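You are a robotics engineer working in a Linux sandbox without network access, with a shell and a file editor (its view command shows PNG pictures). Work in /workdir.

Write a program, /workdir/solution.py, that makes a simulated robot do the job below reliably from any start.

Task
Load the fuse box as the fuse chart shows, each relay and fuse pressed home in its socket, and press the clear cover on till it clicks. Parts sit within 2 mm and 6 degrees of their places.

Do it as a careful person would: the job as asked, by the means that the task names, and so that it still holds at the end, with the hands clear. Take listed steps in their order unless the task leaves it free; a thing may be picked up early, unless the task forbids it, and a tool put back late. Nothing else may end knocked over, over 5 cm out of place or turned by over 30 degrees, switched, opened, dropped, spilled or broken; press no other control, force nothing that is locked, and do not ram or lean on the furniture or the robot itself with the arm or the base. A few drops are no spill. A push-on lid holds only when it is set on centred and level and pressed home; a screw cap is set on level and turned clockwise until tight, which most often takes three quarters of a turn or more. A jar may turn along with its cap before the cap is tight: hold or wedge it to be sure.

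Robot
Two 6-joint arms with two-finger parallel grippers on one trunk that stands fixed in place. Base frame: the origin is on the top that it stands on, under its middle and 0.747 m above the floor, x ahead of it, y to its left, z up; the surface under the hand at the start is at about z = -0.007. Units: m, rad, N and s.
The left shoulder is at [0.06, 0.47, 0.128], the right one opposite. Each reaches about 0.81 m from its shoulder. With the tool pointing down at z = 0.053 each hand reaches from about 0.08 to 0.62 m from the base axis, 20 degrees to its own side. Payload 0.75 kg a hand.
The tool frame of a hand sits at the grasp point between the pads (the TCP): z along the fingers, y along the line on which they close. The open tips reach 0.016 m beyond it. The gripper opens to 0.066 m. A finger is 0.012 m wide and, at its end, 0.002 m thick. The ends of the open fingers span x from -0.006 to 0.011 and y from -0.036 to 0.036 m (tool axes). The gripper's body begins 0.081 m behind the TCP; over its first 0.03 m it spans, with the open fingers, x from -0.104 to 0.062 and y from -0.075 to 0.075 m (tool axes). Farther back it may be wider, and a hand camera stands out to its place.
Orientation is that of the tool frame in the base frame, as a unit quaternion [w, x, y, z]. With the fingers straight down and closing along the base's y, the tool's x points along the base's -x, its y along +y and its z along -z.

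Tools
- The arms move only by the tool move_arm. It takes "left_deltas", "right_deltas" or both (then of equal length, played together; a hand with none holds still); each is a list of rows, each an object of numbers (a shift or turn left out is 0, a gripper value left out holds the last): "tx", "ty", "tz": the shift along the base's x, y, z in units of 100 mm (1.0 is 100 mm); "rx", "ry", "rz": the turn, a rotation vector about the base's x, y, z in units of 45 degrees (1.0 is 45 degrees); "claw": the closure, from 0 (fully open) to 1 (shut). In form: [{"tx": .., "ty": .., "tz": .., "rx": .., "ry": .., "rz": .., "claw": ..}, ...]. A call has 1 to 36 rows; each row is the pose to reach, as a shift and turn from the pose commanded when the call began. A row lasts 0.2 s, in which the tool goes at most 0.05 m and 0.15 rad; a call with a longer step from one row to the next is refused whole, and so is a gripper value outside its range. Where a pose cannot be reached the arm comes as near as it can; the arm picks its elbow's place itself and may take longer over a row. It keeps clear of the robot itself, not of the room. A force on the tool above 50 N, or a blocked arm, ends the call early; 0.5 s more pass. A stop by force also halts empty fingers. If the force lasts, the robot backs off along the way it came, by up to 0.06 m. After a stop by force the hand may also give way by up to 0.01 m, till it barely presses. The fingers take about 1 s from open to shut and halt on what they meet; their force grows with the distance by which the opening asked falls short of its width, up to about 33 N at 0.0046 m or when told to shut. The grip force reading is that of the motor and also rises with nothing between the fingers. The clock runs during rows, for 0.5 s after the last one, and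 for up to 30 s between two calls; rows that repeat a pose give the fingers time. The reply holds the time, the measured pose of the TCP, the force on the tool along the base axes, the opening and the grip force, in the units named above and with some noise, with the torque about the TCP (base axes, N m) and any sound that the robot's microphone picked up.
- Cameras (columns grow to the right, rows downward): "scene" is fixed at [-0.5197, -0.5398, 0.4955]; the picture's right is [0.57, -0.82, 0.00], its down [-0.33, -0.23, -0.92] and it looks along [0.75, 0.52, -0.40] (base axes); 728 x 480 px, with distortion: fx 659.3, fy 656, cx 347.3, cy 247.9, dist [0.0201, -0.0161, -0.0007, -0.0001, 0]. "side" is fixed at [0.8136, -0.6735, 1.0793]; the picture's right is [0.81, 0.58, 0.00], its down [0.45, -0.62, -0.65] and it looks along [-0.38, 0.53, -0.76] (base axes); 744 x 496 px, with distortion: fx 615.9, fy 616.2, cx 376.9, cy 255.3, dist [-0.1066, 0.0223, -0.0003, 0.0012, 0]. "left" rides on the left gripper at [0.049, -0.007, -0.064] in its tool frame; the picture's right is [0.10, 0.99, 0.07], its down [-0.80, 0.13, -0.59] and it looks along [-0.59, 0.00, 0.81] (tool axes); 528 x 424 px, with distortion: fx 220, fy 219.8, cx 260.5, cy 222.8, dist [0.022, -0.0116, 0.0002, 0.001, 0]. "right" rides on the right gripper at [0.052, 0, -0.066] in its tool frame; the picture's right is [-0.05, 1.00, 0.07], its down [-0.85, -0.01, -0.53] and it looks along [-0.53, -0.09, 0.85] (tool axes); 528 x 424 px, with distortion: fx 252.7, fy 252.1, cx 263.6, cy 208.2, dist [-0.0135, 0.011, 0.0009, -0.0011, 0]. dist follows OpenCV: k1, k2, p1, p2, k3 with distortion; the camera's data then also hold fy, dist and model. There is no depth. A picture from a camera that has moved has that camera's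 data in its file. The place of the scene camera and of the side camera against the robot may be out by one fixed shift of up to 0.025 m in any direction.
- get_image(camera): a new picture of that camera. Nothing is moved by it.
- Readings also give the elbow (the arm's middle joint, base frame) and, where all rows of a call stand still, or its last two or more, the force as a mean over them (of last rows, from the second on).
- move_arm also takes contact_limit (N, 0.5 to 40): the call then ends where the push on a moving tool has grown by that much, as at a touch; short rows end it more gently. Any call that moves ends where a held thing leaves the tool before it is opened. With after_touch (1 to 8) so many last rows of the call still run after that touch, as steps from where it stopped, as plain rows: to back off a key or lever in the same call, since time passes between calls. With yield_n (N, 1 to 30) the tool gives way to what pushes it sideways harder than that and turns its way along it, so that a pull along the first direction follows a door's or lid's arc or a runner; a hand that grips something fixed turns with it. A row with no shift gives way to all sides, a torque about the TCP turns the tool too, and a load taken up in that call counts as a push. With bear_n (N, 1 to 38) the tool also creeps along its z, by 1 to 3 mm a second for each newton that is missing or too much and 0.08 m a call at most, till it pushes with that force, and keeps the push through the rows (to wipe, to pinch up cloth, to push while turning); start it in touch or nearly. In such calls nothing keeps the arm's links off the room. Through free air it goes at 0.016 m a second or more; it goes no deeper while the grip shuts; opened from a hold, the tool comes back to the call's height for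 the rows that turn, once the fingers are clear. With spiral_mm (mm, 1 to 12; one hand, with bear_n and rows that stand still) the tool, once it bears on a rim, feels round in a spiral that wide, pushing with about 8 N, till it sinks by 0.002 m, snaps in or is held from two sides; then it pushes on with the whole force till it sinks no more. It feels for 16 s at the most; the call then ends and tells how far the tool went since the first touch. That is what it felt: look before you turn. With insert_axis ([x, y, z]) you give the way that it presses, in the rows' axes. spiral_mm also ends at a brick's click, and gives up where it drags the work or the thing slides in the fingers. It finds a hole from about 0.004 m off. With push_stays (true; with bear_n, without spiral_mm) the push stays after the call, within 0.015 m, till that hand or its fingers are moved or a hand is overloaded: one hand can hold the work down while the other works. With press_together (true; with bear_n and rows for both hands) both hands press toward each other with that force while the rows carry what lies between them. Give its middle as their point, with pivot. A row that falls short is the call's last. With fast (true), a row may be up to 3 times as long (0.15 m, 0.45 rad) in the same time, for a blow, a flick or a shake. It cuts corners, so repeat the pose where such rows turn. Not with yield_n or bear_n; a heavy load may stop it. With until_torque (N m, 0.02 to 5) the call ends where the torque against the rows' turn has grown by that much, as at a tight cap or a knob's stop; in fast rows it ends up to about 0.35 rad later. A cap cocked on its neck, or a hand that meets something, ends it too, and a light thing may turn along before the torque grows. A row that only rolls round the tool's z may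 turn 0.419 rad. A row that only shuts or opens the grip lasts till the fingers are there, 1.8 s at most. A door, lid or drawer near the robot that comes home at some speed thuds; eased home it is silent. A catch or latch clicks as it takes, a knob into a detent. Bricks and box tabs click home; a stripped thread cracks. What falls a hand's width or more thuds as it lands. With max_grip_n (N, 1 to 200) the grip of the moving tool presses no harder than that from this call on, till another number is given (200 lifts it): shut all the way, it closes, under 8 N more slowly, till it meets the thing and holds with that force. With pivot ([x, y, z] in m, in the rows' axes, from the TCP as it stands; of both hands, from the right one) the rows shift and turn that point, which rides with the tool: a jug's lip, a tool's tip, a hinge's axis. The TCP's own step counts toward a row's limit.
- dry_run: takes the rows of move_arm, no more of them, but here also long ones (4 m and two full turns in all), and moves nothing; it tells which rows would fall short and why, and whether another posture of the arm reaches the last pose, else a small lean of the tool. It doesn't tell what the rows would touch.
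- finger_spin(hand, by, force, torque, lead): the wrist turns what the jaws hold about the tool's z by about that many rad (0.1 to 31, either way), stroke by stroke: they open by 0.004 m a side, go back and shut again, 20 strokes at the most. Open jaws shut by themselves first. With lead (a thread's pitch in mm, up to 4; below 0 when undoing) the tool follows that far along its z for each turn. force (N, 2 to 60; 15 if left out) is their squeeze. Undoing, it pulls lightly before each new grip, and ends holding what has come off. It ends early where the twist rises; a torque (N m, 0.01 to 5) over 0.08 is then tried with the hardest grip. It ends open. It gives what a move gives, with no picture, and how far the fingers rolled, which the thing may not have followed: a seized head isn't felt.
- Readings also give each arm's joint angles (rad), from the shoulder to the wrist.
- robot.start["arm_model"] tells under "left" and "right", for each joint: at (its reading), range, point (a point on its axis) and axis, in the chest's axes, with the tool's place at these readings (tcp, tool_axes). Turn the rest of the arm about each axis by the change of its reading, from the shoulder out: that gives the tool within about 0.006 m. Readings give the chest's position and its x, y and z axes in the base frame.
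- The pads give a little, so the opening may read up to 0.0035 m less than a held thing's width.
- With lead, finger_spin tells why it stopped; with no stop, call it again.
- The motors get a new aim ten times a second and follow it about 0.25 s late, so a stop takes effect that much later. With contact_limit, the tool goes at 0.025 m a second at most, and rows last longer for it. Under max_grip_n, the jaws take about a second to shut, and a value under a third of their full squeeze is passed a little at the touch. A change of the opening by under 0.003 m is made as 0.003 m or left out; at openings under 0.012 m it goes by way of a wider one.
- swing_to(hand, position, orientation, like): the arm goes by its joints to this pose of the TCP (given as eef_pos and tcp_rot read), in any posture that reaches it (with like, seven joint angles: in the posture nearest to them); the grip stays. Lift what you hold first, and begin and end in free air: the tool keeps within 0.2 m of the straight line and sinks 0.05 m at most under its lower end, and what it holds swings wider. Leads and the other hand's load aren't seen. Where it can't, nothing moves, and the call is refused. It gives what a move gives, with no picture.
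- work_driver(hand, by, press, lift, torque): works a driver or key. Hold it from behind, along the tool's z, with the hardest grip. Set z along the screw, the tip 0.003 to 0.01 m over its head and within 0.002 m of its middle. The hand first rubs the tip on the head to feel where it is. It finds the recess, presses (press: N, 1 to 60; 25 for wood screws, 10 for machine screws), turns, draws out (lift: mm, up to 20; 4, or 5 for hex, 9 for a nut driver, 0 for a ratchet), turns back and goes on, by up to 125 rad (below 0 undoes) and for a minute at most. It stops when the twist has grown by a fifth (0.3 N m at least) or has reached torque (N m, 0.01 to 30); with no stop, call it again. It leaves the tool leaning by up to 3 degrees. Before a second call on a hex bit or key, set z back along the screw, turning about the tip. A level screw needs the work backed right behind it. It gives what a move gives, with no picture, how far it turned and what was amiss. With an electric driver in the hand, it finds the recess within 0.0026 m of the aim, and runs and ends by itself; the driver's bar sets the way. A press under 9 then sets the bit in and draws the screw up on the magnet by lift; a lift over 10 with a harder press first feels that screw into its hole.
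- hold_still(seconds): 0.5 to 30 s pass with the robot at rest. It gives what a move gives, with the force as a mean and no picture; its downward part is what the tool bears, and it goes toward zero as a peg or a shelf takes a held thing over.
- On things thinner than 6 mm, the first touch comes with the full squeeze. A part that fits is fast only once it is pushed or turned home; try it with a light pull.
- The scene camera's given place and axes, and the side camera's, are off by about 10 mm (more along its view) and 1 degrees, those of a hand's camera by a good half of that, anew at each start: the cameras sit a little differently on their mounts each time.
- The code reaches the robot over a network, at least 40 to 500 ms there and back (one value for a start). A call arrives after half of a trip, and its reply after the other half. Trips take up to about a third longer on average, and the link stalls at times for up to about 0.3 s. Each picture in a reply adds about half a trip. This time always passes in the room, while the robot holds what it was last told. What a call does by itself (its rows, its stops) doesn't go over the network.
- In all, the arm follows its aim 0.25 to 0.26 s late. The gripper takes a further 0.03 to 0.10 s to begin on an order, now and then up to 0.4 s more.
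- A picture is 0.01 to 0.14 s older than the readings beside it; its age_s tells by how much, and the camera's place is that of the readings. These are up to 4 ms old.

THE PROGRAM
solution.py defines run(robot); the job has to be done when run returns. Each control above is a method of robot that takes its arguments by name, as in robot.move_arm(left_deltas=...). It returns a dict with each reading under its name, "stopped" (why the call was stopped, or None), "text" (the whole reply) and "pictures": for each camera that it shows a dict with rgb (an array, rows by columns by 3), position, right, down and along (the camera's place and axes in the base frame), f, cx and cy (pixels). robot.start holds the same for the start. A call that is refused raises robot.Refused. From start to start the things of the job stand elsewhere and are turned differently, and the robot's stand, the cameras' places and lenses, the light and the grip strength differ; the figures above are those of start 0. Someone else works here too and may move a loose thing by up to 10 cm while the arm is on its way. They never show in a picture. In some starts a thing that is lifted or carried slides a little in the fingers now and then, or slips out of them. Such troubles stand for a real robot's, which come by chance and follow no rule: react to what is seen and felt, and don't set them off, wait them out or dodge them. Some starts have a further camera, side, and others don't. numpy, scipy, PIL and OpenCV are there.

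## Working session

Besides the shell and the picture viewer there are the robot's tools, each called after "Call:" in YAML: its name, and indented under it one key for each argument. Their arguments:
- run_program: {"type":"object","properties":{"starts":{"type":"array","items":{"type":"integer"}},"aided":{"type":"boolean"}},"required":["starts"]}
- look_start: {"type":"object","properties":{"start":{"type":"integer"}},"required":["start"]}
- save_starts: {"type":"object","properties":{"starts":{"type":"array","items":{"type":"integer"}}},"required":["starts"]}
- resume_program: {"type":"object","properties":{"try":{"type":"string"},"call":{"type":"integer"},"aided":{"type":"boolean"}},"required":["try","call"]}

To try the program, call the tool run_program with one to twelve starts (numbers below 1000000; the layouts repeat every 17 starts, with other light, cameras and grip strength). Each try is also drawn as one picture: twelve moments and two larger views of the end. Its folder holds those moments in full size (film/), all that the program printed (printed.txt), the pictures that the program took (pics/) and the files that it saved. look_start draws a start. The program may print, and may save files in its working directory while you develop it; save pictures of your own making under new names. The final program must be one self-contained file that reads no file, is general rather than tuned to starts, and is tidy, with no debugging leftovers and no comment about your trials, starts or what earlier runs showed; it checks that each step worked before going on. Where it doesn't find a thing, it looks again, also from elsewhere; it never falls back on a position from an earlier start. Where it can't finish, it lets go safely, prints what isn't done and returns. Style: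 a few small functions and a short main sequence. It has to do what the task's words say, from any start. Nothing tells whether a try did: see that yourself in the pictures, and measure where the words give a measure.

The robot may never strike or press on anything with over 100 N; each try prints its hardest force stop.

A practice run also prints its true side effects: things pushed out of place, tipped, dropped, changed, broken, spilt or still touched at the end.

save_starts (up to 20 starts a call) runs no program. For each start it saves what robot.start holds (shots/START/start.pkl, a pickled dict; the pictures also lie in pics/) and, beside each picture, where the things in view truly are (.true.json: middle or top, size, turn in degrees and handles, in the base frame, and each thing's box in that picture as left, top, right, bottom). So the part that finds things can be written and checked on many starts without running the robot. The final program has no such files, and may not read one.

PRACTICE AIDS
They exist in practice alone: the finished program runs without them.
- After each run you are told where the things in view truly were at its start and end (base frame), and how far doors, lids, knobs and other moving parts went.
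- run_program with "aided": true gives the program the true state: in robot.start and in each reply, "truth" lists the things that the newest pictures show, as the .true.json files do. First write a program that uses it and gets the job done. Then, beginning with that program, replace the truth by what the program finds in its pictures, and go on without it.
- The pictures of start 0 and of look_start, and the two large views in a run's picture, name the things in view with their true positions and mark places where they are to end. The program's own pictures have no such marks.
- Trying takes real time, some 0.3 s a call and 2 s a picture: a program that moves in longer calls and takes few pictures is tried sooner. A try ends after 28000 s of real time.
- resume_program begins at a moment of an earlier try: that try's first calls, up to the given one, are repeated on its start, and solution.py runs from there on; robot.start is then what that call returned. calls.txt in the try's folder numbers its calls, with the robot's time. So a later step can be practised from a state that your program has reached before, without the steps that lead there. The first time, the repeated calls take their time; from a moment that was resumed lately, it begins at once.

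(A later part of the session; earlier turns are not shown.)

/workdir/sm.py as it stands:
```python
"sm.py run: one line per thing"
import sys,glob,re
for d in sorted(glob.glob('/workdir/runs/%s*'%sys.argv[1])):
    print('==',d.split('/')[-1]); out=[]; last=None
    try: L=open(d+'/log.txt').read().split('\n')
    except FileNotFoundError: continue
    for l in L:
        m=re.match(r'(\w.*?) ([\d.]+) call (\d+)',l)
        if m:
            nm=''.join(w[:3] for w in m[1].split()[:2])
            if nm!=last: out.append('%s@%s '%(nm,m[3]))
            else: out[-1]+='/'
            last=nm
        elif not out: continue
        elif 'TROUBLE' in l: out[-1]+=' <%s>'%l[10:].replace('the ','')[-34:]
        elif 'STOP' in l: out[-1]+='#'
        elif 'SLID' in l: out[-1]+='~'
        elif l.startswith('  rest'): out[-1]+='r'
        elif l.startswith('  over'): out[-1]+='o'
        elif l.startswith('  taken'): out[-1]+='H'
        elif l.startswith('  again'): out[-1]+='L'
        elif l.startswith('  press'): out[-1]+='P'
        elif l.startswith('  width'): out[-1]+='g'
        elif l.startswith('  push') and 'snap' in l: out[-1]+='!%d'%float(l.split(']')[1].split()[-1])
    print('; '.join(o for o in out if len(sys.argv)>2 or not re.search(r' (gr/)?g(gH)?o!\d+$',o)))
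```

Call:
run_program:
  starts: [40,18,24,19,20,25]
  aided: true

```text
start 40: the program ran to its end; ended at 1704 s after 1045 calls; force stops 0; side effects: none; picture: runs/030_start40/film.png
truly, at the start (base frame, m): fuse box middle [0.3, -0.012, 0.021], turned -87.0 degrees; power relay middle [0.266, 0.354, 0.021], turned -1.0 degrees; micro relay middle [0.434, 0.222, 0.008], turned 133.0 degrees; power relay middle [0.166, 0.228, 0.011], turned 39.0 degrees; micro relay middle [0.322, 0.161, 0.018], turned -95.0 degrees; power relay middle [0.212, 0.379, 0.011], turned -173.0 degrees; large blade fuse middle [0.357, 0.339, 0.014], turned 159.0 degrees; large blade fuse middle [0.354, 0.436, 0.004], turned 163.0 degrees; large blade fuse middle [0.107, 0.263, 0.004], turned 164.0 degrees; large blade fuse middle [0.37, 0.156, 0.014], turned -19.0 degrees; large blade fuse middle [0.222, 0.186, 0.014], turned 155.0 degrees; small blade fuse middle [0.375, -0.44, 0.003], turned -125.0 degrees; small blade fuse middle [0.173, -0.044, 0.003], turned 147.0 degrees; small blade fuse middle [0.091, -0.041, 0.003], turned 120.0 degrees; small blade fuse middle [0.447, -0.133, 0.003], turned 26.0 degrees; small blade fuse middle [0.279, -0.278, 0.012], turned -126.0 degrees
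truly, at the end (base frame, m): fuse box middle [0.3, -0.017, 0.021], turned -86.0 degrees; power relay middle [0.349, -0.091, 0.051], turned -86.0 degrees; micro relay middle [0.346, -0.052, 0.05], turned -86.0 degrees; power relay middle [0.344, -0.014, 0.051], turned -86.0 degrees; micro relay middle [0.341, 0.025, 0.051], turned -86.0 degrees; power relay middle [0.339, 0.063, 0.051], turned -86.0 degrees; large blade fuse middle [0.295, 0.06, 0.048], turned -86.0 degrees; large blade fuse middle [0.298, 0.022, 0.048], turned -86.0 degrees; large blade fuse middle [0.3, -0.017, 0.048], turned -86.0 degrees; large blade fuse middle [0.303, -0.055, 0.048], turned -86.0 degrees; large blade fuse middle [0.305, -0.094, 0.048], turned -86.0 degrees; small blade fuse middle [0.266, -0.098, 0.04], turned -86.0 degrees; small blade fuse middle [0.258, 0.028, 0.04], turned -86.0 degrees; small blade fuse middle [0.26, -0.003, 0.04], turned 94.0 degrees; small blade fuse middle [0.262, -0.035, 0.04], turned -86.0 degrees; small blade fuse middle [0.264, -0.066, 0.04], turned -86.0 degrees
calibration rms 0.13 21
roll [ 0.4  0.3 -1.2] 1.6
roll [-0.3  0.4  0. ] 0.6
A step failed: the red small fuse is not where it was seen
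The fuse box is loaded and its cover is on.
time 1704.4

start 18: the program ran to its end; ended at 1487 s after 975 calls; force stops 0; side effects: none; picture: runs/030_start18/film.png
truly, at the start (base frame, m): fuse box middle [0.269, -0.03, 0.017], turned -81.0 degrees; power relay middle [0.187, 0.103, 0.007], turned -59.0 degrees; micro relay middle [0.441, 0.146, 0.004], turned -162.0 degrees; power relay middle [0.231, 0.335, 0.01], turned -145.0 degrees; micro relay middle [0.348, 0.209, 0.013], turned 120.0 degrees; power relay middle [0.454, 0.009, 0.007], turned 43.0 degrees; large blade fuse middle [0.317, 0.334, 0.01], turned -30.0 degrees; large blade fuse middle [0.221, 0.184, 0.01], turned -81.0 degrees; large blade fuse middle [0.186, 0.25, 0.005], turned -97.0 degrees; large blade fuse middle [0.317, 0.132, 0.01], turned 128.0 degrees; large blade fuse middle [0.414, 0.247, 0.001], turned 26.0 degrees; small blade fuse middle [0.077, -0.335, -0.001], turned -101.0 degrees; small blade fuse middle [0.24, -0.357, 0.009], turned 2.0 degrees; small blade fuse middle [0.313, -0.272, -0.001], turned 9.0 degrees; small blade fuse middle [0.37, -0.054, -0.001], turned -162.0 degrees; small blade fuse middle [0.261, -0.191, -0.001], turned -51.0 degrees
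truly, at the end (base frame, m): fuse box middle [0.269, -0.04, 0.017], turned -81.0 degrees; power relay middle [0.32, -0.106, 0.045], turned -81.0 degrees; micro relay middle [0.304, 0.002, 0.045], turned -81.0 degrees; power relay middle [0.309, -0.034, 0.045], turned -81.0 degrees; micro relay middle [0.315, -0.07, 0.045], turned -81.0 degrees; power relay middle [0.298, 0.038, 0.045], turned -81.0 degrees; large blade fuse middle [0.257, 0.032, 0.042], turned -81.0 degrees; large blade fuse middle [0.263, -0.004, 0.042], turned -81.0 degrees; large blade fuse middle [0.269, -0.04, 0.042], turned -81.0 degrees; large blade fuse middle [0.274, -0.076, 0.042], turned -81.0 degrees; large blade fuse middle [0.28, -0.112, 0.042], turned -81.0 degrees; small blade fuse middle [0.243, -0.12, 0.035], turned -81.0 degrees; small blade fuse middle [0.241, -0.354, 0.009], turned 1.0 degrees; small blade fuse middle [0.229, -0.031, 0.035], turned -81.0 degrees; small blade fuse middle [0.234, -0.06, 0.035], turned -81.0 degrees; small blade fuse middle [0.238, -0.09, 0.035], turned 99.0 degrees
calibration rms 0.13 24
roll [ 0.7  0.1 -1. ] 2.5
roll [-0.2  0.8 -0.5] 2.7
A step failed: the fingers did not get round the green small fuse
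A step failed: the fingers did not get round the green small fuse
A step failed: the fingers did not get round the green small fuse
A step failed: the fingers did not get round the green small fuse
A step failed: the fingers did not get round the green small fuse
A step failed: the fingers did not get round the green small fuse
Not done: green small fuse, cover
time 1486.8

start 24: the program ran to its end; ended at 1657 s after 1159 calls; force stops 0; side effects: none; picture: runs/030_start24/film.png
truly, at the start (base frame, m): fuse box middle [0.307, 0.024, 0.021], turned -84.0 degrees; power relay middle [0.248, 0.441, 0.01], turned 55.0 degrees; micro relay middle [0.459, 0.063, 0.007], turned 122.0 degrees; power relay middle [0.153, 0.346, 0.01], turned -64.0 degrees; micro relay middle [0.506, 0.021, 0.007], turned -147.0 degrees; power relay middle [0.204, 0.235, 0.017], turned -94.0 degrees; large blade fuse middle [0.275, 0.284, 0.018], turned 84.0 degrees; large blade fuse middle [0.46, 0.193, 0.004], turned 147.0 degrees; large blade fuse middle [0.157, 0.195, 0.004], turned 105.0 degrees; large blade fuse middle [0.399, 0.303, 0.004], turned -61.0 degrees; large blade fuse middle [0.182, 0.065, 0.004], turned 78.0 degrees; small blade fuse middle [0.506, -0.065, 0.002], turned 87.0 degrees; small blade fuse middle [0.172, -0.194, 0.002], turned 154.0 degrees; small blade fuse middle [0.402, 0.062, 0.002], turned 179.0 degrees; small blade fuse middle [0.16, -0.049, 0.002], turned 14.0 degrees; small blade fuse middle [0.246, -0.224, 0.012], turned 180.0 degrees
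truly, at the end (base frame, m): fuse box middle [0.306, 0.022, 0.021], turned -83.0 degrees; power relay middle [0.358, -0.048, 0.05], turned -83.0 degrees; micro relay middle [0.354, -0.011, 0.049], turned -83.0 degrees; power relay middle [0.349, 0.027, 0.05], turned -83.0 degrees; micro relay middle [0.344, 0.065, 0.049], turned -83.0 degrees; power relay middle [0.339, 0.103, 0.05], turned 97.0 degrees; large blade fuse middle [0.297, 0.098, 0.047], turned 97.0 degrees; large blade fuse middle [0.301, 0.06, 0.047], turned -83.0 degrees; large blade fuse middle [0.306, 0.022, 0.047], turned -83.0 degrees; large blade fuse middle [0.311, -0.015, 0.047], turned -83.0 degrees; large blade fuse middle [0.316, -0.053, 0.047], turned -83.0 degrees; small blade fuse middle [0.277, -0.06, 0.04], turned -83.0 degrees; small blade fuse middle [0.262, 0.064, 0.04], turned -83.0 degrees; small blade fuse middle [0.265, 0.033, 0.04], turned 97.0 degrees; small blade fuse middle [0.269, 0.002, 0.04], turned -83.0 degrees; small blade fuse middle [0.273, -0.029, 0.04], turned 97.0 degrees
calibration rms 0.11 20
roll [ 0.3  0.7 -1.7] 2.1
roll [ 0.4  0.1 -0.4] -2.8
A step failed: the blue small fuse is no longer held as it was
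A step failed: the fingers did not get round the blue small fuse
A step failed: the yellow small fuse is no longer held as it was
A step failed: the red small fuse did not sit right in the fingers
The fuse box is loaded and its cover is on.
time 1656.7

start 19: the program ran to its end; ended at 1711 s after 1117 calls; force stops 1, the hardest at 51 N; side effects: none; picture: runs/030_start19/film.png
truly, at the start (base frame, m): fuse box middle [0.304, 0.022, 0.016], turned -86.0 degrees; power relay middle [0.454, 0.32, 0.006], turned 6.0 degrees; micro relay middle [0.313, 0.425, 0.003], turned -100.0 degrees; power relay middle [0.272, 0.321, 0.015], turned 155.0 degrees; micro relay middle [0.403, 0.44, 0.003], turned 27.0 degrees; power relay middle [0.43, 0.098, 0.006], turned -96.0 degrees; large blade fuse middle [0.442, 0.032, 0.0], turned 70.0 degrees; large blade fuse middle [0.233, 0.205, 0.0], turned 51.0 degrees; large blade fuse middle [0.532, 0.304, 0.0], turned 135.0 degrees; large blade fuse middle [0.215, 0.267, 0.0], turned 109.0 degrees; large blade fuse middle [0.525, 0.053, 0.0], turned -121.0 degrees; small blade fuse middle [0.127, -0.29, -0.002], turned 41.0 degrees; small blade fuse middle [0.172, -0.152, -0.002], turned -128.0 degrees; small blade fuse middle [0.47, -0.036, -0.002], turned 152.0 degrees; small blade fuse middle [0.519, 0.107, -0.002], turned -75.0 degrees; small blade fuse middle [0.166, 0.063, -0.002], turned -89.0 degrees
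truly, at the end (base frame, m): fuse box middle [0.306, 0.016, 0.016], turned -86.0 degrees; power relay middle [0.348, 0.018, 0.044], turned -86.0 degrees; micro relay middle [0.345, 0.055, 0.044], turned -86.0 degrees; power relay middle [0.352, -0.055, 0.044], turned -86.0 degrees; micro relay middle [0.35, -0.018, 0.044], turned -86.0 degrees; power relay middle [0.343, 0.092, 0.044], turned -86.0 degrees; large blade fuse middle [0.302, 0.089, 0.041], turned 94.0 degrees; large blade fuse middle [0.304, 0.053, 0.041], turned -86.0 degrees; large blade fuse middle [0.306, 0.016, 0.041], turned -86.0 degrees; large blade fuse middle [0.308, -0.021, 0.041], turned -86.0 degrees; large blade fuse middle [0.311, -0.057, 0.041], turned -86.0 degrees; small blade fuse middle [0.273, -0.062, 0.034], turned 94.0 degrees; small blade fuse middle [0.266, 0.058, 0.034], turned 94.0 degrees; small blade fuse middle [0.268, 0.029, 0.034], turned -86.0 degrees; small blade fuse middle [0.269, -0.002, 0.034], turned 94.0 degrees; small blade fuse middle [0.271, -0.032, 0.034], turned -86.0 degrees
calibration rms 0.18 22
roll [-0.9 -0.1 -0.5] 3.7
roll [ 0.   0.2 -0.4] 2.7
A step failed: the black power relay is not where it was seen
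A step failed: the green small fuse is no longer held as it was
The fuse box is loaded and its cover is on.
time 1711.1

start 20: the program ran to its end; ended at 3035 s after 1664 calls; force stops 1, the hardest at 51 N; side effects: fb small13 is still touched; picture: runs/030_start20/film.png
truly, at the start (base frame, m): fuse box middle [0.278, -0.058, 0.013], turned -86.0 degrees; power relay middle [0.306, 0.102, 0.005], turned -36.0 degrees; micro relay middle [0.168, 0.15, 0.0], turned 98.0 degrees; power relay middle [0.229, 0.355, 0.003], turned 75.0 degrees; micro relay middle [0.42, 0.133, 0.0], turned -102.0 degrees; power relay middle [0.17, 0.1, 0.003], turned 148.0 degrees; large blade fuse middle [0.045, 0.273, -0.004], turned 60.0 degrees; large blade fuse middle [0.392, 0.198, -0.004], turned 83.0 degrees; large blade fuse middle [0.223, 0.092, -0.004], turned 43.0 degrees; large blade fuse middle [0.335, 0.416, -0.004], turned 161.0 degrees; large blade fuse middle [0.158, 0.017, -0.004], turned -41.0 degrees; small blade fuse middle [0.456, -0.124, -0.005], turned 99.0 degrees; small blade fuse middle [0.153, -0.191, -0.005], turned -168.0 degrees; small blade fuse middle [0.373, 0.033, -0.005], turned 66.0 degrees; small blade fuse middle [0.405, -0.143, -0.005], turned 1.0 degrees; small blade fuse middle [0.173, -0.064, -0.005], turned 86.0 degrees
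truly, at the end (base frame, m): fuse box middle [0.271, -0.479, 0.143], turned 87.0 degrees; power relay middle [0.243, -0.406, 0.103], turned 87.0 degrees; micro relay middle [0.242, -0.442, 0.103], turned 87.0 degrees; power relay middle [0.237, -0.551, 0.105], turned -93.0 degrees; micro relay middle [0.239, -0.515, 0.104], turned 87.0 degrees; power relay middle [0.24, -0.479, 0.104], turned 87.0 degrees; large blade fuse middle [0.243, -0.551, 0.146], turned 86.0 degrees; large blade fuse middle [0.244, -0.515, 0.145], turned 88.0 degrees; large blade fuse middle [0.245, -0.479, 0.145], turned 89.0 degrees; large blade fuse middle [0.248, -0.442, 0.144], turned 87.0 degrees; large blade fuse middle [0.25, -0.405, 0.143], turned 87.0 degrees; small blade fuse middle [0.456, -0.124, -0.005], turned 99.0 degrees; small blade fuse middle [0.254, -0.523, 0.182], turned -93.0 degrees; small blade fuse middle [0.093, 0.07, -0.005], turned -144.0 degrees; small blade fuse middle [0.253, -0.472, 0.185], turned 90.0 degrees; small blade fuse middle [0.167, -0.116, -0.005], turned 88.0 degrees
calibration rms 0.26 21
roll [-0.2 -0.  -0.2] 3.1
roll [ 0.7 -0.1 -0.6] 2.1
A step failed: the red small fuse did not go into its place
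A step failed: the blue small fuse is no longer held as it was
A step failed: the fingers did not get round the blue small fuse
A step failed: the fingers did not get round the blue small fuse
A step failed: the blue small fuse did not go into its place
A step failed: the tan small fuse did not go into its place
A step failed: the right arm stopped: stopped in row 7 (right hand): the held thing l
A step failed: the tan small fuse is no longer held as it was
A step failed: no place to set the tan small fuse down
A step failed: no place to set the tan small fuse down
A step failed: no place to set the tan small fuse down
A step failed: no place to set the tan small fuse down
A step failed: no place to set the tan small fuse down
A step failed: no place to set the tan small fuse down
A step failed: no place to set the tan small fuse down
A step failed: no place to set the tan small fuse down
A step failed: no place to set the tan small fuse down
A step failed: no place to set the tan small fuse down
A step failed: no place to set the tan small fuse down
A step failed: no place to set the tan small fuse down
A step failed: no place to set the tan small fuse down
Not done: blue small fuse, tan small fuse, yellow small fuse, red small fuse, cover
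time 3034.8

start 25: the program ran to its end; ended at 1494 s after 920 calls; force stops 0; side effects: none; picture: runs/030_start25/film.png
truly, at the start (base frame, m): fuse box middle [0.309, 0.024, 0.02], turned -93.0 degrees; power relay middle [0.458, 0.352, 0.009], turned 20.0 degrees; micro relay middle [0.335, 0.194, 0.016], turned 93.0 degrees; power relay middle [0.482, 0.142, 0.009], turned -82.0 degrees; micro relay middle [0.412, 0.125, 0.005], turned -144.0 degrees; power relay middle [0.479, -0.083, 0.009], turned -167.0 degrees; large blade fuse middle [0.236, 0.212, 0.012], turned 144.0 degrees; large blade fuse middle [0.135, 0.214, 0.002], turned 118.0 degrees; large blade fuse middle [0.465, 0.224, 0.002], turned 176.0 degrees; large blade fuse middle [0.415, 0.472, 0.002], turned 119.0 degrees; large blade fuse middle [0.456, 0.0, 0.002], turned 123.0 degrees; small blade fuse middle [0.164, -0.296, 0.0], turned 21.0 degrees; small blade fuse middle [0.447, -0.147, 0.0], turned 122.0 degrees; small blade fuse middle [0.403, 0.009, 0.0], turned -118.0 degrees; small blade fuse middle [0.429, -0.08, 0.0], turned -47.0 degrees; small blade fuse middle [0.215, -0.124, 0.005], turned 37.0 degrees
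truly, at the end (base frame, m): fuse box middle [0.311, 0.028, 0.02], turned -93.0 degrees; power relay middle [0.362, 0.109, 0.053], turned 87.0 degrees; micro relay middle [0.356, -0.016, 0.052], turned -93.0 degrees; power relay middle [0.354, -0.058, 0.052], turned -93.0 degrees; micro relay middle [0.36, 0.067, 0.052], turned 87.0 degrees; power relay middle [0.358, 0.025, 0.052], turned -93.0 degrees; large blade fuse middle [0.315, 0.111, 0.049], turned -93.0 degrees; large blade fuse middle [0.313, 0.07, 0.049], turned 87.0 degrees; large blade fuse middle [0.311, 0.028, 0.049], turned -93.0 degrees; large blade fuse middle [0.309, -0.014, 0.049], turned -93.0 degrees; large blade fuse middle [0.307, -0.056, 0.049], turned 87.0 degrees; small blade fuse middle [0.263, -0.056, 0.041], turned 87.0 degrees; small blade fuse middle [0.27, 0.082, 0.041], turned -93.0 degrees; small blade fuse middle [0.268, 0.047, 0.041], turned 87.0 degrees; small blade fuse middle [0.267, 0.012, 0.041], turned -93.0 degrees; small blade fuse middle [0.265, -0.022, 0.041], turned -93.0 degrees
calibration rms 0.1 23
roll [ 0.2 -0.1 -0.1] -0.5
roll [-0.3  0.5 -0.3] -1.5
A step failed: the blue small fuse has moved
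A step failed: the blue small fuse has moved
A step failed: the blue small fuse is no longer held as it was
The fuse box is loaded and its cover is on.
time 1493.7
```

```bash
cd /workdir && ls && wc -l src/*.py && python sm.py 030
```

```text
__pycache__
a.py
att.py
b2.pkl
b8.pkl
ba0.pkl
ba1.pkl
ba7.pkl
boxba.py
build.sh
cal0.py
cal1.py
cd.py
cd2.py
core.py
dev.py
dims.py
ds.py
e1.py
ed.py
ex.py
final.py
fing0.py
jl.py
kin.py
lag.py
lg.sh
lib0.py
log.txt
mk.py
old
pic.py
pics
prep.py
pv.py
rd.py
rec.py
replay.py
replay019.py
rim.py
rim2.py
rim3.py
runs
shots
sm.py
solution.py
src
start0
strip.py
sv.py
t.py
tc.py
tp.py
tr.py
v
vis0.py
  113 src/a_geometry.py
  188 src/b_arm.py
  158 src/c_box.py
  134 src/d_room.py
  278 src/e_parts.py
  240 src/f_bench.py
  198 src/g_plan.py
  451 src/h_do.py
 1760 total
== 030_start18
gresma@646  <did not get round green small fuse>/ <did not get round green small fuse>/ <did not get round green small fuse>/ <did not get round green small fuse>/ <did not get round green small fuse>/ <did not get round green small fuse>
== 030_start19
blapow@82  <wer relay is not where it was seen>/L/go!27; yellar@413 ggHoo!22; gresma@678 ggHo~o~~o#~~o~o~ <l fuse is no longer held as it was>/rggHo!23; tansma@890 g~oooo~~o~/P!19
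== 030_start20
blapow@82 ggHo#/P!39; gremic@148 ggHo~/P!21; blapow@212 ggHo~/P!23; gremic@270 ggHo~/P!28; blapow@330 ggHo~/P!33; redsma@673 ggHo~ooooo <all fuse did not go into its place>/rggHo!6; gresma@912 g~o~o~/P!12; blusma@965 gr/gr/ggHo~~ <l fuse is no longer held as it was>/r < did not get round blue small fuse>/ < did not get round blue small fuse>/ggHo~ooooo <all fuse did not go into its place>; tansma@1309 rggHoo~oooo <all fuse did not go into its place>/rggHo~o/P/g# <commanded pose is now measured one>/L/g~ <l fuse is no longer held as it was>; yelsma@1663  <o place to set tan small fuse down>/ <o place to set tan small fuse down>/ <o place to set tan small fuse down>/ <o place to set tan small fuse down>/ <o place to set tan small fuse down>/ <o place to set tan small fuse down>; redsma@1663  <o place to set tan small fuse down>/ <o place to set tan small fuse down>/ <o place to set tan small fuse down>/ <o place to set tan small fuse down>/ <o place to set tan small fuse down>/ <o place to set tan small fuse down> <o place to set tan small fuse down>
== 030_start24
redsma@626 ggHoo!25; blusma@781 gr/ggH <l fuse is no longer held as it was>/r < did not get round blue small fuse>/ggHo!21; yelsma@954 g <l fuse is no longer held as it was>/rggHoo!24; redsma@1039 gg < fuse did not sit right in fingers>/rggHo!15
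== 030_start25
blapow@82 g~gHoo!24; blusma@681  <blue small fuse has moved>/ <blue small fuse has moved>/g <l fuse is no longer held as it was>/rggHo!29
== 030_start40
redsma@589  <mall fuse is not where it was seen>/L/gr/gr/ggHo!40; blusma@785 go/P!29; redsma@953 ggHoo/P!27
```

```bash
cd /workdir && cat src/h_do.py
```

```text
# ---------------------------------------------------------------- looking round

SURVEY = [(0.08, 0.3), (0.11, 0.1), (0.29, 0.07), (0.49, 0.07), (0.49, 0.24), (0.29, 0.23), (0.2, 0.38), (0.32, 0.43), (0.48, 0.4)]
# Bearing and lean of the camera, its distance and the wrist's roll for the pictures that calibrate an arm.
BOX_VIEWS = [(0, 0, 0.2, -140), (180, 35, 0.24, -90), (90, 30, 0.24, -50), (0, 15, 0.22, 0), (180, 45, 0.26, 0),
             (-90, 30, 0.24, 20), (0, 0, 0.2, 70), (180, 30, 0.3, 110), (0, 0, 0.24, 140)]


def park(space, arm):
    if norm((arm.place() - parked(arm))[:3, 3]) > 0.05:
        space.travel(arm, parked(arm))


def make_way(space, arms, arm):
    for other in arms:
        if other is not arm:
            park(space, other)


def survey(space, arm, wish=Z):
    return [space.look(arm, np.array([x, y * arm.side, 0]), 0.27, wish) for x, y in SURVEY]


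def find_box(space, arm):
    for x, y in ((0.3, 0), (0.22, 0.08), (0.38, -0.08)):
        T, points = search_box(space.look(arm, np.array([x, y, 0]), 0.33, roll=arm.side))
        if len(points) > 250:
            return pose(T[:3, 3] * (1, 1, 0), Z * heading(T[:, 0]))
    raise Trouble("the fuse box was not found")


def set_up(arms):
    """Calibrates both arms on the box and finds what is on the table."""
    space, views, box = Space(unseen_heights()), {}, None
    for arm in arms:
        arm.reset()
    for arm in arms:
        make_way(space, arms, arm)
        views[arm] = survey(space, arm)
        box = find_box(space, arm) if box is None else box
        for bearing, lean, distance, roll in BOX_VIEWS:
            wish = slant(heading(box[:3, 3] - shoulder(arm.side)) + np.radians(bearing), np.radians(lean))
            views[arm].append(space.look(arm, box[:3, 3] + 0.04 * Z, distance, wish, np.radians(roll)))
    bench = Bench(arms, *calibrate(arms, sum(views.values(), []), box))
    for arm in arms:
        calibrate_roll(arm, views[arm])
        balance_colours(arm, views[arm], bench.box.T, bench.scale)
    bench.take_stock(sum(views.values(), []))
    return bench


def look_again(bench):
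    """Looks the table over anew, each time from another side."""
    bench.rounds += 1
    log('  again')  # DEV
    space, views = Space(np.maximum(bench.fixed, bench.table + 0.09)), []
    for arm in bench.arms:
        make_way(space, bench.arms, arm)
        views += survey(space, arm, slant(2.4 * (bench.rounds - 1), 0.3))
    bench.take_stock(views)


def examine(bench, part):
    """Finds a part's pose from close by, from sides where nothing is in the way; gives its tone."""
    arm, space, centre, views = bench.nearest(part.T), bench.space(), carry(part.T, part.centre), []
    make_way(space, bench.arms, arm)
    others = bench.space(part)
    ways = [way for way in SLANTS if others.gap(centre + way * np.arange(6, 120, 3)[:, None] * MM, 4) > 0] or SLANTS
    out = heading(centre - shoulder(arm.side)) + 0.3 * bench.whim()
    for bearing in (1.6, -1.6, 3.1, 0):
        views.append(space.look(arm, centre, 0.14, slant(out + bearing, 0.45), ways=ways))
        if len(views) > 1:
            T, sure = fit_part(part, views, centre, bench.ground, part.T)
            log('  examine', sure, (T - part.T)[:3, 3] * 1e3, T[2, :3] * 100, 'z', (carry(T, part.centre)[2] - bench.table - part.size[1] / 2) * 1e3)  # DEV
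            if not 0.1 < sure < 0.65:
                break
    snap('examine', views, part, T)  # DEV
    tone = part.tone_in(views, T)
    nearest = min((other for other in bench.parts if other.looks == part.looks), key=lambda other: abs(other.tone - tone))
    if sure < 0.38 or part.compared and nearest.colour != part.colour:
        bench.doubted.append((part.name, centre))
        bench.stale = True
        raise Trouble(f"the {part.name} is not where it was seen")
    part.T = T
    return tone


def compare_colours(bench, kin):
    """Tells red, orange, tan and yellow fuses apart by seeing all of them from close by."""
    found = sorted(((examine(bench, part), part.T) for part in kin), key=lambda seen: seen[0])
    log('  tones', [round(f[0]) for f in found])  # DEV
    for part, (tone, T) in zip(sorted(kin, key=lambda part: part.tone), found):
        part.tone, part.T, part.compared = tone, T, True


def examine_cover(bench, arm):
    cover, space = bench.cover, bench.space()
    make_way(space, bench.arms, arm)
    out = heading(cover.T[:3, 3] - shoulder(arm.side))
    views = [space.look(arm, cover.T[:3, 3], 0.3, slant(out + bearing, 0.3), roll) for bearing, roll in ((1.6, -1), (3.1, 0), (-1.6, 1))]
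    T, share = bench.settle(cover, views, cover.T)
    snap('examine', views, cover, T)  # DEV
    if share < 0.4:
        bench.stale = True
        raise Trouble("the cover is not where it was seen")
    cover.T = cover.rest = T


def height_in_socket(bench, part, views):
    """How far the pictures show a part to stand above its seat; infinite if it is not upright in its socket."""
    seat = bench.box.T @ part.socket
    guesses = [raised(seat, height) for height in np.linspace(0, part.blade, 4)]
    T, sure = best_fit(part, views, guesses, (MM, MM, 0.002, 0.05, 0.05, 0.03))
    off = inv(seat) @ T
    log('  seat', part.name, sure, off[:3, 3] * 1e3, np.degrees(turn_of(off)), truly(views[0].arm, part, seat)); snap('seat', views, part, T)  # DEV
    return off[2, 3] if sure > 0.25 and norm(off[:2, 3]) < 0.002 and off[2, 2] > 0.97 else np.inf


def look_at_box(bench, place):
    space, arm = bench.space(), bench.nearest(pose(place))
    make_way(space, bench.arms, arm)
    views = [space.look(arm, place, 0.17, slant(heading(-bench.box.T[:, 1]) + bearing, 0.7)) for bearing in (-0.7, 0.7, 3)]
    bench.track_box(views)
    return views


# ---------------------------------------------------------------- handling things

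def take_hold(arm, thing, T, view):
    """Notes that an arm holds a thing which has about this pose, squared between the pads."""
    held = inv(arm.place()) @ T
    axis = abs(held[1, :3]).argmax()
    arm.held = nudged(held, np.r_[0, 0, 0, np.cross(held[:3, axis], Y * np.sign(held[1, axis]))])
    ends = carry(arm.held, thing.corners)[..., 1]
    arm.held[1, 3] -= (ends.min() + ends.max()) / 2
    arm.load, arm.last_seen, thing.T = thing, view, None


def check_hold(arm, pushed=False):
    """Looks whether the held thing has slid in the fingers, and gives the picture.

    That only shows a shift across the line of sight, which is taken for a slide the way that the thing hung or was pushed.
    """
    thing, first, view = arm.load, arm.last_seen, arm.look()
    tool = arm.place(first.q)
    across = unit(np.cross(Y, carry(arm.held, thing.centre) - arm.mount[:3, 3]))
    shift, match = shift_between(first, view, thing, tool @ arm.held, tool[:3, :3] @ across)
    snap('first', [first], thing, tool @ arm.held)  # DEV
    if abs(shift) > 0.6 * MM:
        ways = -unit(np.linspace(tool[2, :3], arm.place()[2, :3], 7)) * (-1 if pushed else 1)
        slide = min((way * shift / (way @ across) for way in ways), key=lambda s: abs(norm(s) - 0.0035) + 0.006 * (s @ ways[3] < 0))
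        arm.held = pose(slide if 1.1 * MM < abs(shift) and norm(slide) < 0.012 else across * shift) @ arm.held
    arm.last_seen = view
    log('  hold', float(match), shift * 1e3, 'SLID' * int(abs(shift) > 0.6 * MM), truly(arm, thing, arm.place() @ arm.held)); snap('hold', [view], thing, arm.place() @ arm.held)  # DEV
    if arm.width() < 0.002 or match < 0.35:
        raise Trouble(f"the {thing.name} is no longer held as it was")
    return view


def sight_held(giver, view, others):
    """The pose of a held part, by the holding hand's picture and at last by the other hand's alone."""
    guesses = [giver.place() @ giver.held @ pose(shift) for shift in lattice((0, -4, -4), (0, 4, 4), 4) * MM]
    T, sure = best_fit(giver.load, [view, *others], guesses, (0.002,) * 3 + (0.01,) * 3)
    D = inv(giver.place() @ giver.held) @ T; T2, s2 = refine_pose(giver.load, others, T, (0.0007,) * 3 + (0.005,) * 3); log('  both', sure, D[:3, 3] * 1e3, s2, (inv(T) @ T2)[:3, 3] * 1e3, truly(giver, giver.load, T2)); snap('both', [view, *others], giver.load, T2)  # DEV
    if sure < 0.3:
        raise Trouble(f"the {giver.load.name} is no longer held as it was")
    return refine_pose(giver.load, others, T, (0.0007,) * 3 + (0.005,) * 3)[0]


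def pinch(arm, thing, T, grip):
    """Brings the open fingers round a thing that has this pose, and shuts them on it."""
    opening = arm.width()
    arm.hone(T @ grip.T, (1.2, 1.2, 0.8))
    log('  down', (arm.place() - T @ grip.T)[:3, 3] * 1e3, arm.reading('contact_force'))  # DEV
    if (arm.place() - T @ grip.T)[2, 3] > min(1.2 * thing.halves[1, 1], 0.005):
        raise Trouble(f"the fingers did not get round the {thing.name}")
    arm.grip(0)
    log('  width', (arm.width() - grip.width) * 1e3, float(arm.reading('gripper_force')))  # DEV
    if not -0.004 - thing.blade * (grip.axis == 2) < arm.width() - grip.width < 0.002:
        arm.grip(opening)
        raise Trouble(f"the {thing.name} did not sit right in the fingers")


def draw_out(bench, arm):
    """Lifts a part that stood upright, and rocks it for as long as a rack that it sticks in comes along."""
    start, blade = arm.place(), arm.load.blade
    for axis in (Y, X, Z) * 2:
        arm.glide(raised(start, blade + 0.002), 0.2)
        view, T = arm.look(), arm.place() @ arm.held
        arm.glide(raised(start, blade + 0.012), 0.2)
        if not rides_along(view, arm.look(), bench.space().maps[0]):
            return
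        bench.stale = True
        path = [arm.solve(raised(T, 0.004) @ spin(axis, angle) @ inv(arm.held)) for angle in (0.12, -0.12) * 5 + (0,)]
        arm.play([q + arm.sag(q) for q in path], 0.7)
    arm.glide(start)
    let_go(arm, 0.01)
    raise Trouble("a part sticks in its rack")


def grasp(bench, thing, arm, grip, opening):
    """Comes down on a thing, pinches it and lifts it."""
    space, T = bench.space(thing), thing.T @ grip.T
    make_way(bench.space(), bench.arms, arm)
    bench.space().travel(arm, space.above(arm, raised(T, 0.01), finger_points(opening)), opening)
    up = unit(Z - T[2, 1] * T[:3, 1])
    hover = pose(up * (carry(thing.T, thing.corners)[..., 2].max() + 0.003 - carry(T, TIP)[2]))
    arm.hone(hover @ T, (1, 1, 3))
    view = arm.look()
    now, share = refine_pose(thing, [view], thing.T, (0.0005,) * 3 + (0.003,) * 3, (5, 3, 2))
    log('  hover', share, likeness(thing, [view], now), (now - thing.T)[:3, 3] * 1e3, (arm.place() - hover @ T)[:3, 3] * 1e3); snap('hover', [view], thing, now)  # DEV
    if share + likeness(thing, [view], now) / 4 < 0.2:
        raise Trouble(f"the {thing.name} has moved")
    pinch(arm, thing, now, grip)
    take_hold(arm, thing, now, arm.look())
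    if thing is not bench.cover and now[2, 2] > 0.9:
        draw_out(bench, arm)
    arm.glide(space.above(arm, arm.place(), front_points(arm)), 0.4)
    check_hold(arm)


def let_go(arm, spare):
    arm.relax()
    arm.load.T, arm.load = arm.place() @ arm.held, None
    arm.grip(arm.width() + spare)


def take_over(taker, giver, grip, hover):
    """Comes onto the part that the other hand holds out and pinches it; that hand lets go and sees how it then sits."""
    part, views = giver.load, [taker.look(giver)]
    taker.glide(giver.place() @ giver.held @ hover)
    T, before = sight_held(giver, giver.last_seen, views + [taker.look(giver)]), giver.place()
    bias = inv(T) @ fit_between_pads(part, giver.last_seen, T @ grip.T, T)[0]
    taker.hone(T @ hover, (1, 1, 3))
    pinch(taker, part, T, grip)
    take_hold(taker, part, giver.place() @ inv(before) @ T, None)
    giver.load = None
    giver.grip(giver.width() + 0.014)
    giver.glide(giver.place() @ pose(-Z * 0.035))
    guess, view = taker.place() @ taker.held @ bias, giver.look(taker)
    T, sure = fit_between_pads(part, view, taker.place(), guess)
    log('  taken', sure, (inv(guess) @ T)[:3, 3] * 1e3, np.degrees(norm(turn_of(inv(guess) @ T)))); snap('taken', [view], part, T)  # DEV
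    if sure > 0.33 and norm((T - guess)[:3, 3]) > MM:
        taker.held = taker.held @ inv(guess) @ T
    taker.last_seen = taker.look(giver)


def hand_over(bench, giver):
    """Passes the held part to the other hand if that is the better way; gives the arm that holds the part then."""
    part, taker, ways = giver.load, bench.other(giver), Ways(bench, giver.load)
    cost, grip = next(ways.by_other_hand(giver, giver.held, giver.width()), (np.inf, None))
    if cost >= ways.as_held(giver) or (T := choose_meeting(bench, giver, grip)) is None:
        return giver
    ways.space.travel(giver, T @ inv(giver.held))
    check_hold(giver)
    T, space = giver.place() @ giver.held, ways.space.beside(giver)
    grip = next((grip for _, grip in ways.by_other_hand(giver, giver.held, giver.width())
                 if all(taker.reaches(T @ raised(grip.T, up)) for up in (0, 0.07))), None)
    if grip is None:
        return giver
    log('  meet', T[:3, 3] * 1e3, np.arccos(T[2, 2]), grip.cost, np.degrees(np.arccos(giver.held[2, :3] @ grip.T[:3, 2])))  # DEV
    hover = raised(grip.T, part.size[2] + 0.003 - carry(grip.T, TIP)[2])
    away = {giver: giver.place() @ pose(-Z * 0.075), taker: T @ raised(hover, 0.06)}
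    space.travel(taker, away[taker], grip.width + 0.012)
    try:
        take_over(taker, giver, grip, hover)
    finally:
        free = taker if taker.load is None else giver
        free.glide(away[free], 0.5)
        park(bench.space().beside(bench.other(free)), free)
    return taker


def set_down(bench, arm):
    space = bench.space()
    T = bench.cover.rest @ inv(arm.held) if arm.load is bench.cover else choose_rest(bench, arm)
    above = space.above(arm, T, front_points(arm))
    log('  rest', T[:3, 3] * 1e3)  # DEV
    space.travel(arm, above)
    arm.glide(raised(T, -MM))
    let_go(arm, 0.014)
    arm.glide(above, 0.5)


def bear_down(arm, T, stroke):
    """Lowers the tool through a pose and presses harder and harder until it clicks, unless it stays up there."""
    arm.heard = ""
    with suppress(Trouble):
        arm.dip((arm.place() - T)[2, 3] + 0.004)
        for push in (11, 20, 28, 35, 41, 47):
            depth, force = (T - arm.place())[2, 3], arm.reading("contact_force")
            log('  push', push, (arm.place() - T)[:3, 3] * 1e3, arm.reading('contact_force'))  # DEV
            if arm.clicked() or push > 25 and depth < stroke / 2 - 0.003 or norm(force) > 40:
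                break
            arm.glide(raised(T, -depth - 0.004), 0.2, push)
        log('  push', push, (arm.place() - T)[:3, 3] * 1e3, arm.reading('contact_force'), arm.heard)  # DEV
    arm.relax()


def stands_in_slots(bench, arm):
    """Whether the held thing, pushed without a click, is seen to be in its place or sticks there when it is drawn up."""
    thing, start = arm.load, arm.place()
    with suppress(Trouble):
        box = bench.track_box([check_hold(arm, pushed=True)], 0.012)
        off = (inv(box @ thing.socket) @ arm.place() @ arm.held)[:3, 3]
        log('  rim', off * 1e3, truly(arm, thing, raised(box @ thing.socket, thing.blade)), truly(arm, bench.box, box))  # DEV
        if thing is not bench.cover and norm(off[:2]) < 0.0025 and -0.003 < off[2] < thing.blade - 0.003:
            return True
    arm.glide(raised(start, 0.01), 0.2)
    if thing is bench.cover or not rides_along(arm.last_seen, arm.look(), bench.space().maps[0]):
        return False
    arm.glide(start, 0.2)
    return True


def insert(bench, arm, turn):
    """Sets the held thing into its place, and lets go once it has clicked or is seen to stand in its slots."""
    thing, space = arm.load, bench.space()

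    def tool_at(box, height):
        return raised(box @ thing.socket @ turn, thing.blade + height) @ inv(arm.held)

    above = space.above(arm, tool_at(bench.box.T, 0), front_points(arm))
    space.travel(arm, above)
    views = [check_hold(arm)]
    box = bench.track_box(views)
    for aside in np.array([0 * X, 0 * X, X, -X, Y, -Y]) * 1.4 * MM:
        arm.glide(tool_at(box @ pose(aside), 0.008), 0.4)
        box, views = bench.track_box([check_hold(arm), *views], 0.0045), []
        T = tool_at(box @ pose(aside), 0)
        arm.hone(arm.place(arm.swung(arm.solve(T), 0.004)), (0.6, 0.6, 3))
        D = inv(box @ thing.socket @ turn) @ arm.place() @ arm.held; log('  over', D[:3, 3] * 1e3 - Z * thing.blade * 1e3, np.degrees(turn_of(D)), truly(arm, bench.box, box))  # DEV
        bear_down(arm, T, thing.blade)
        thing.home = arm.clicked()
        thing.seated = thing.home or stands_in_slots(bench, arm)
        if thing.seated:
            let_go(arm, 0.008 if "fuse" in thing.name else 0.005)
            return arm.glide(above, 0.4)
    raise Trouble(f"the {thing.name} did not go into its place")


def press(bench, part):
    """Presses with the shut fingertips across the head of a part that stands in its socket."""
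    space, seat = bench.space(), bench.box.T @ part.socket
    for lean, roll, arm in product(np.radians(sorted(range(-40, 41, 8), key=abs)), (np.pi / 2, -np.pi / 2), bench.arms):
        T = seat @ pose(Z * part.size[2], Y * lean) @ spin(Z, roll) @ DOWN @ pose(-TIP)
        if space.admits(arm, T) and arm.reaches(raised(T, 0.05), 0.15):
            make_way(space, bench.arms, arm)
            space.travel(arm, raised(T, 0.05), 0)
            arm.hone(raised(T, part.blade / 2 + 0.005), (1, 1, 3))
            log('  press', arm.name, np.degrees(lean))  # DEV
            bear_down(arm, raised(T, part.blade), 0)
            part.home = arm.clicked()
            arm.glide(raised(T, 0.05), 0.4)
            break
    if not part.home:
        height = height_in_socket(bench, part, look_at_box(bench, carry(seat, part.centre)))
        part.home = height < 0.0012
        part.seated = part.home or height < part.blade - 0.0017 and bench.setbacks % 3 < 2


def back_off(bench):
    """Raises hands that are low, and sets down what they still hold."""
    for arm in bench.arms:
        if arm.width() < 0.002:
            arm.load = None
        space = bench.space()
        if space.clearance(arm, arm.read(), front_points(arm)) < 0.012:
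            arm.glide(space.above(arm, arm.place(), front_points(arm)))
        if arm.load is not None:
            set_down(bench, arm)


# ---------------------------------------------------------------- the job

TRIES = 10


@contextmanager
def troubles_told(robot):
    """Ends a step that has gone wrong, and tells why."""
    try:
        yield
    except (Trouble, robot.Refused, ValueError, cv2.error) as trouble:
        log('  TROUBLE', trouble if isinstance(trouble, Trouble) else 'BUG ' + __import__('traceback').format_exc())  # DEV
        print(f"A step failed: {str(trouble)[:70]}")


def load_part(bench, part):
    """Takes a part to its socket, or to a free spot if it needs another grip first."""
    kin = [other for other in bench.parts if other.looks == part.looks]
    if bench.stale or part.T is None or not part.compared and any(other.T is None for other in kin):
        return look_again(bench)
    if not part.compared:
        compare_colours(bench, kin)
    examine(bench, part)
    arm, grip, opening = choose_grip(bench, part)
    grasp(bench, part, arm, grip, opening)
    arm = hand_over(bench, arm)
    turn = seat_for(bench, bench.space(), arm, part, arm.held, 0)
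    if turn is None or not bench.setbacks and DETOUR < Ways(bench, part).as_held(arm) < np.inf:
        set_down(bench, arm)
    else:
        insert(bench, arm, turn)


def load_cover(bench, cover):
    if bench.stale or cover.T is None:
        return look_again(bench)
    examine_cover(bench, choose_cover_grip(bench)[0])
    arm, grip, turn = choose_cover_grip(bench)
    grasp(bench, cover, arm, grip, 0.03)
    insert(bench, arm, turn)


def bring_home(bench, thing, load):
    """Works at a thing until it has clicked home or is seen to be down."""
    for attempt in range(TRIES):
        if not thing.home:
            bench.setbacks = max(attempt - 1, 0)
            log(thing.name, bench.arms[0].robot.time, 'call', bench.arms[0].robot.n)  # DEV
            with troubles_told(bench.arms[0].robot):
                back_off(bench)
                (press if thing.seated else load)(bench, thing)


def finish(bench):
    """Lets go of what is held, takes both hands away and tells what is left undone."""
    with troubles_told(bench.arms[0].robot):
        back_off(bench)
    for arm in bench.arms:
        with troubles_told(arm.robot):
            park(bench.space(), arm)
    undone = [thing.name for thing in (*bench.parts, bench.cover) if not thing.home]
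    print("Not done: " + ", ".join(undone) if undone else "The fuse box is loaded and its cover is on.")


def run(robot):
    arms, bench = [Arm(robot, "left"), Arm(robot, "right")], None
    for _ in range(3):
        with troubles_told(robot):
            bench = bench or set_up(arms)
    if bench is None:
        return print("Not done: the whole job")
    for part in bench.parts * 2:
        bring_home(bench, part, load_part)
    if all(part.home for part in bench.parts):
        bring_home(bench, bench.cover, load_cover)
    finish(bench)
def snap(*what): pass  # DEV
def truly(*what): return ''  # DEV
```

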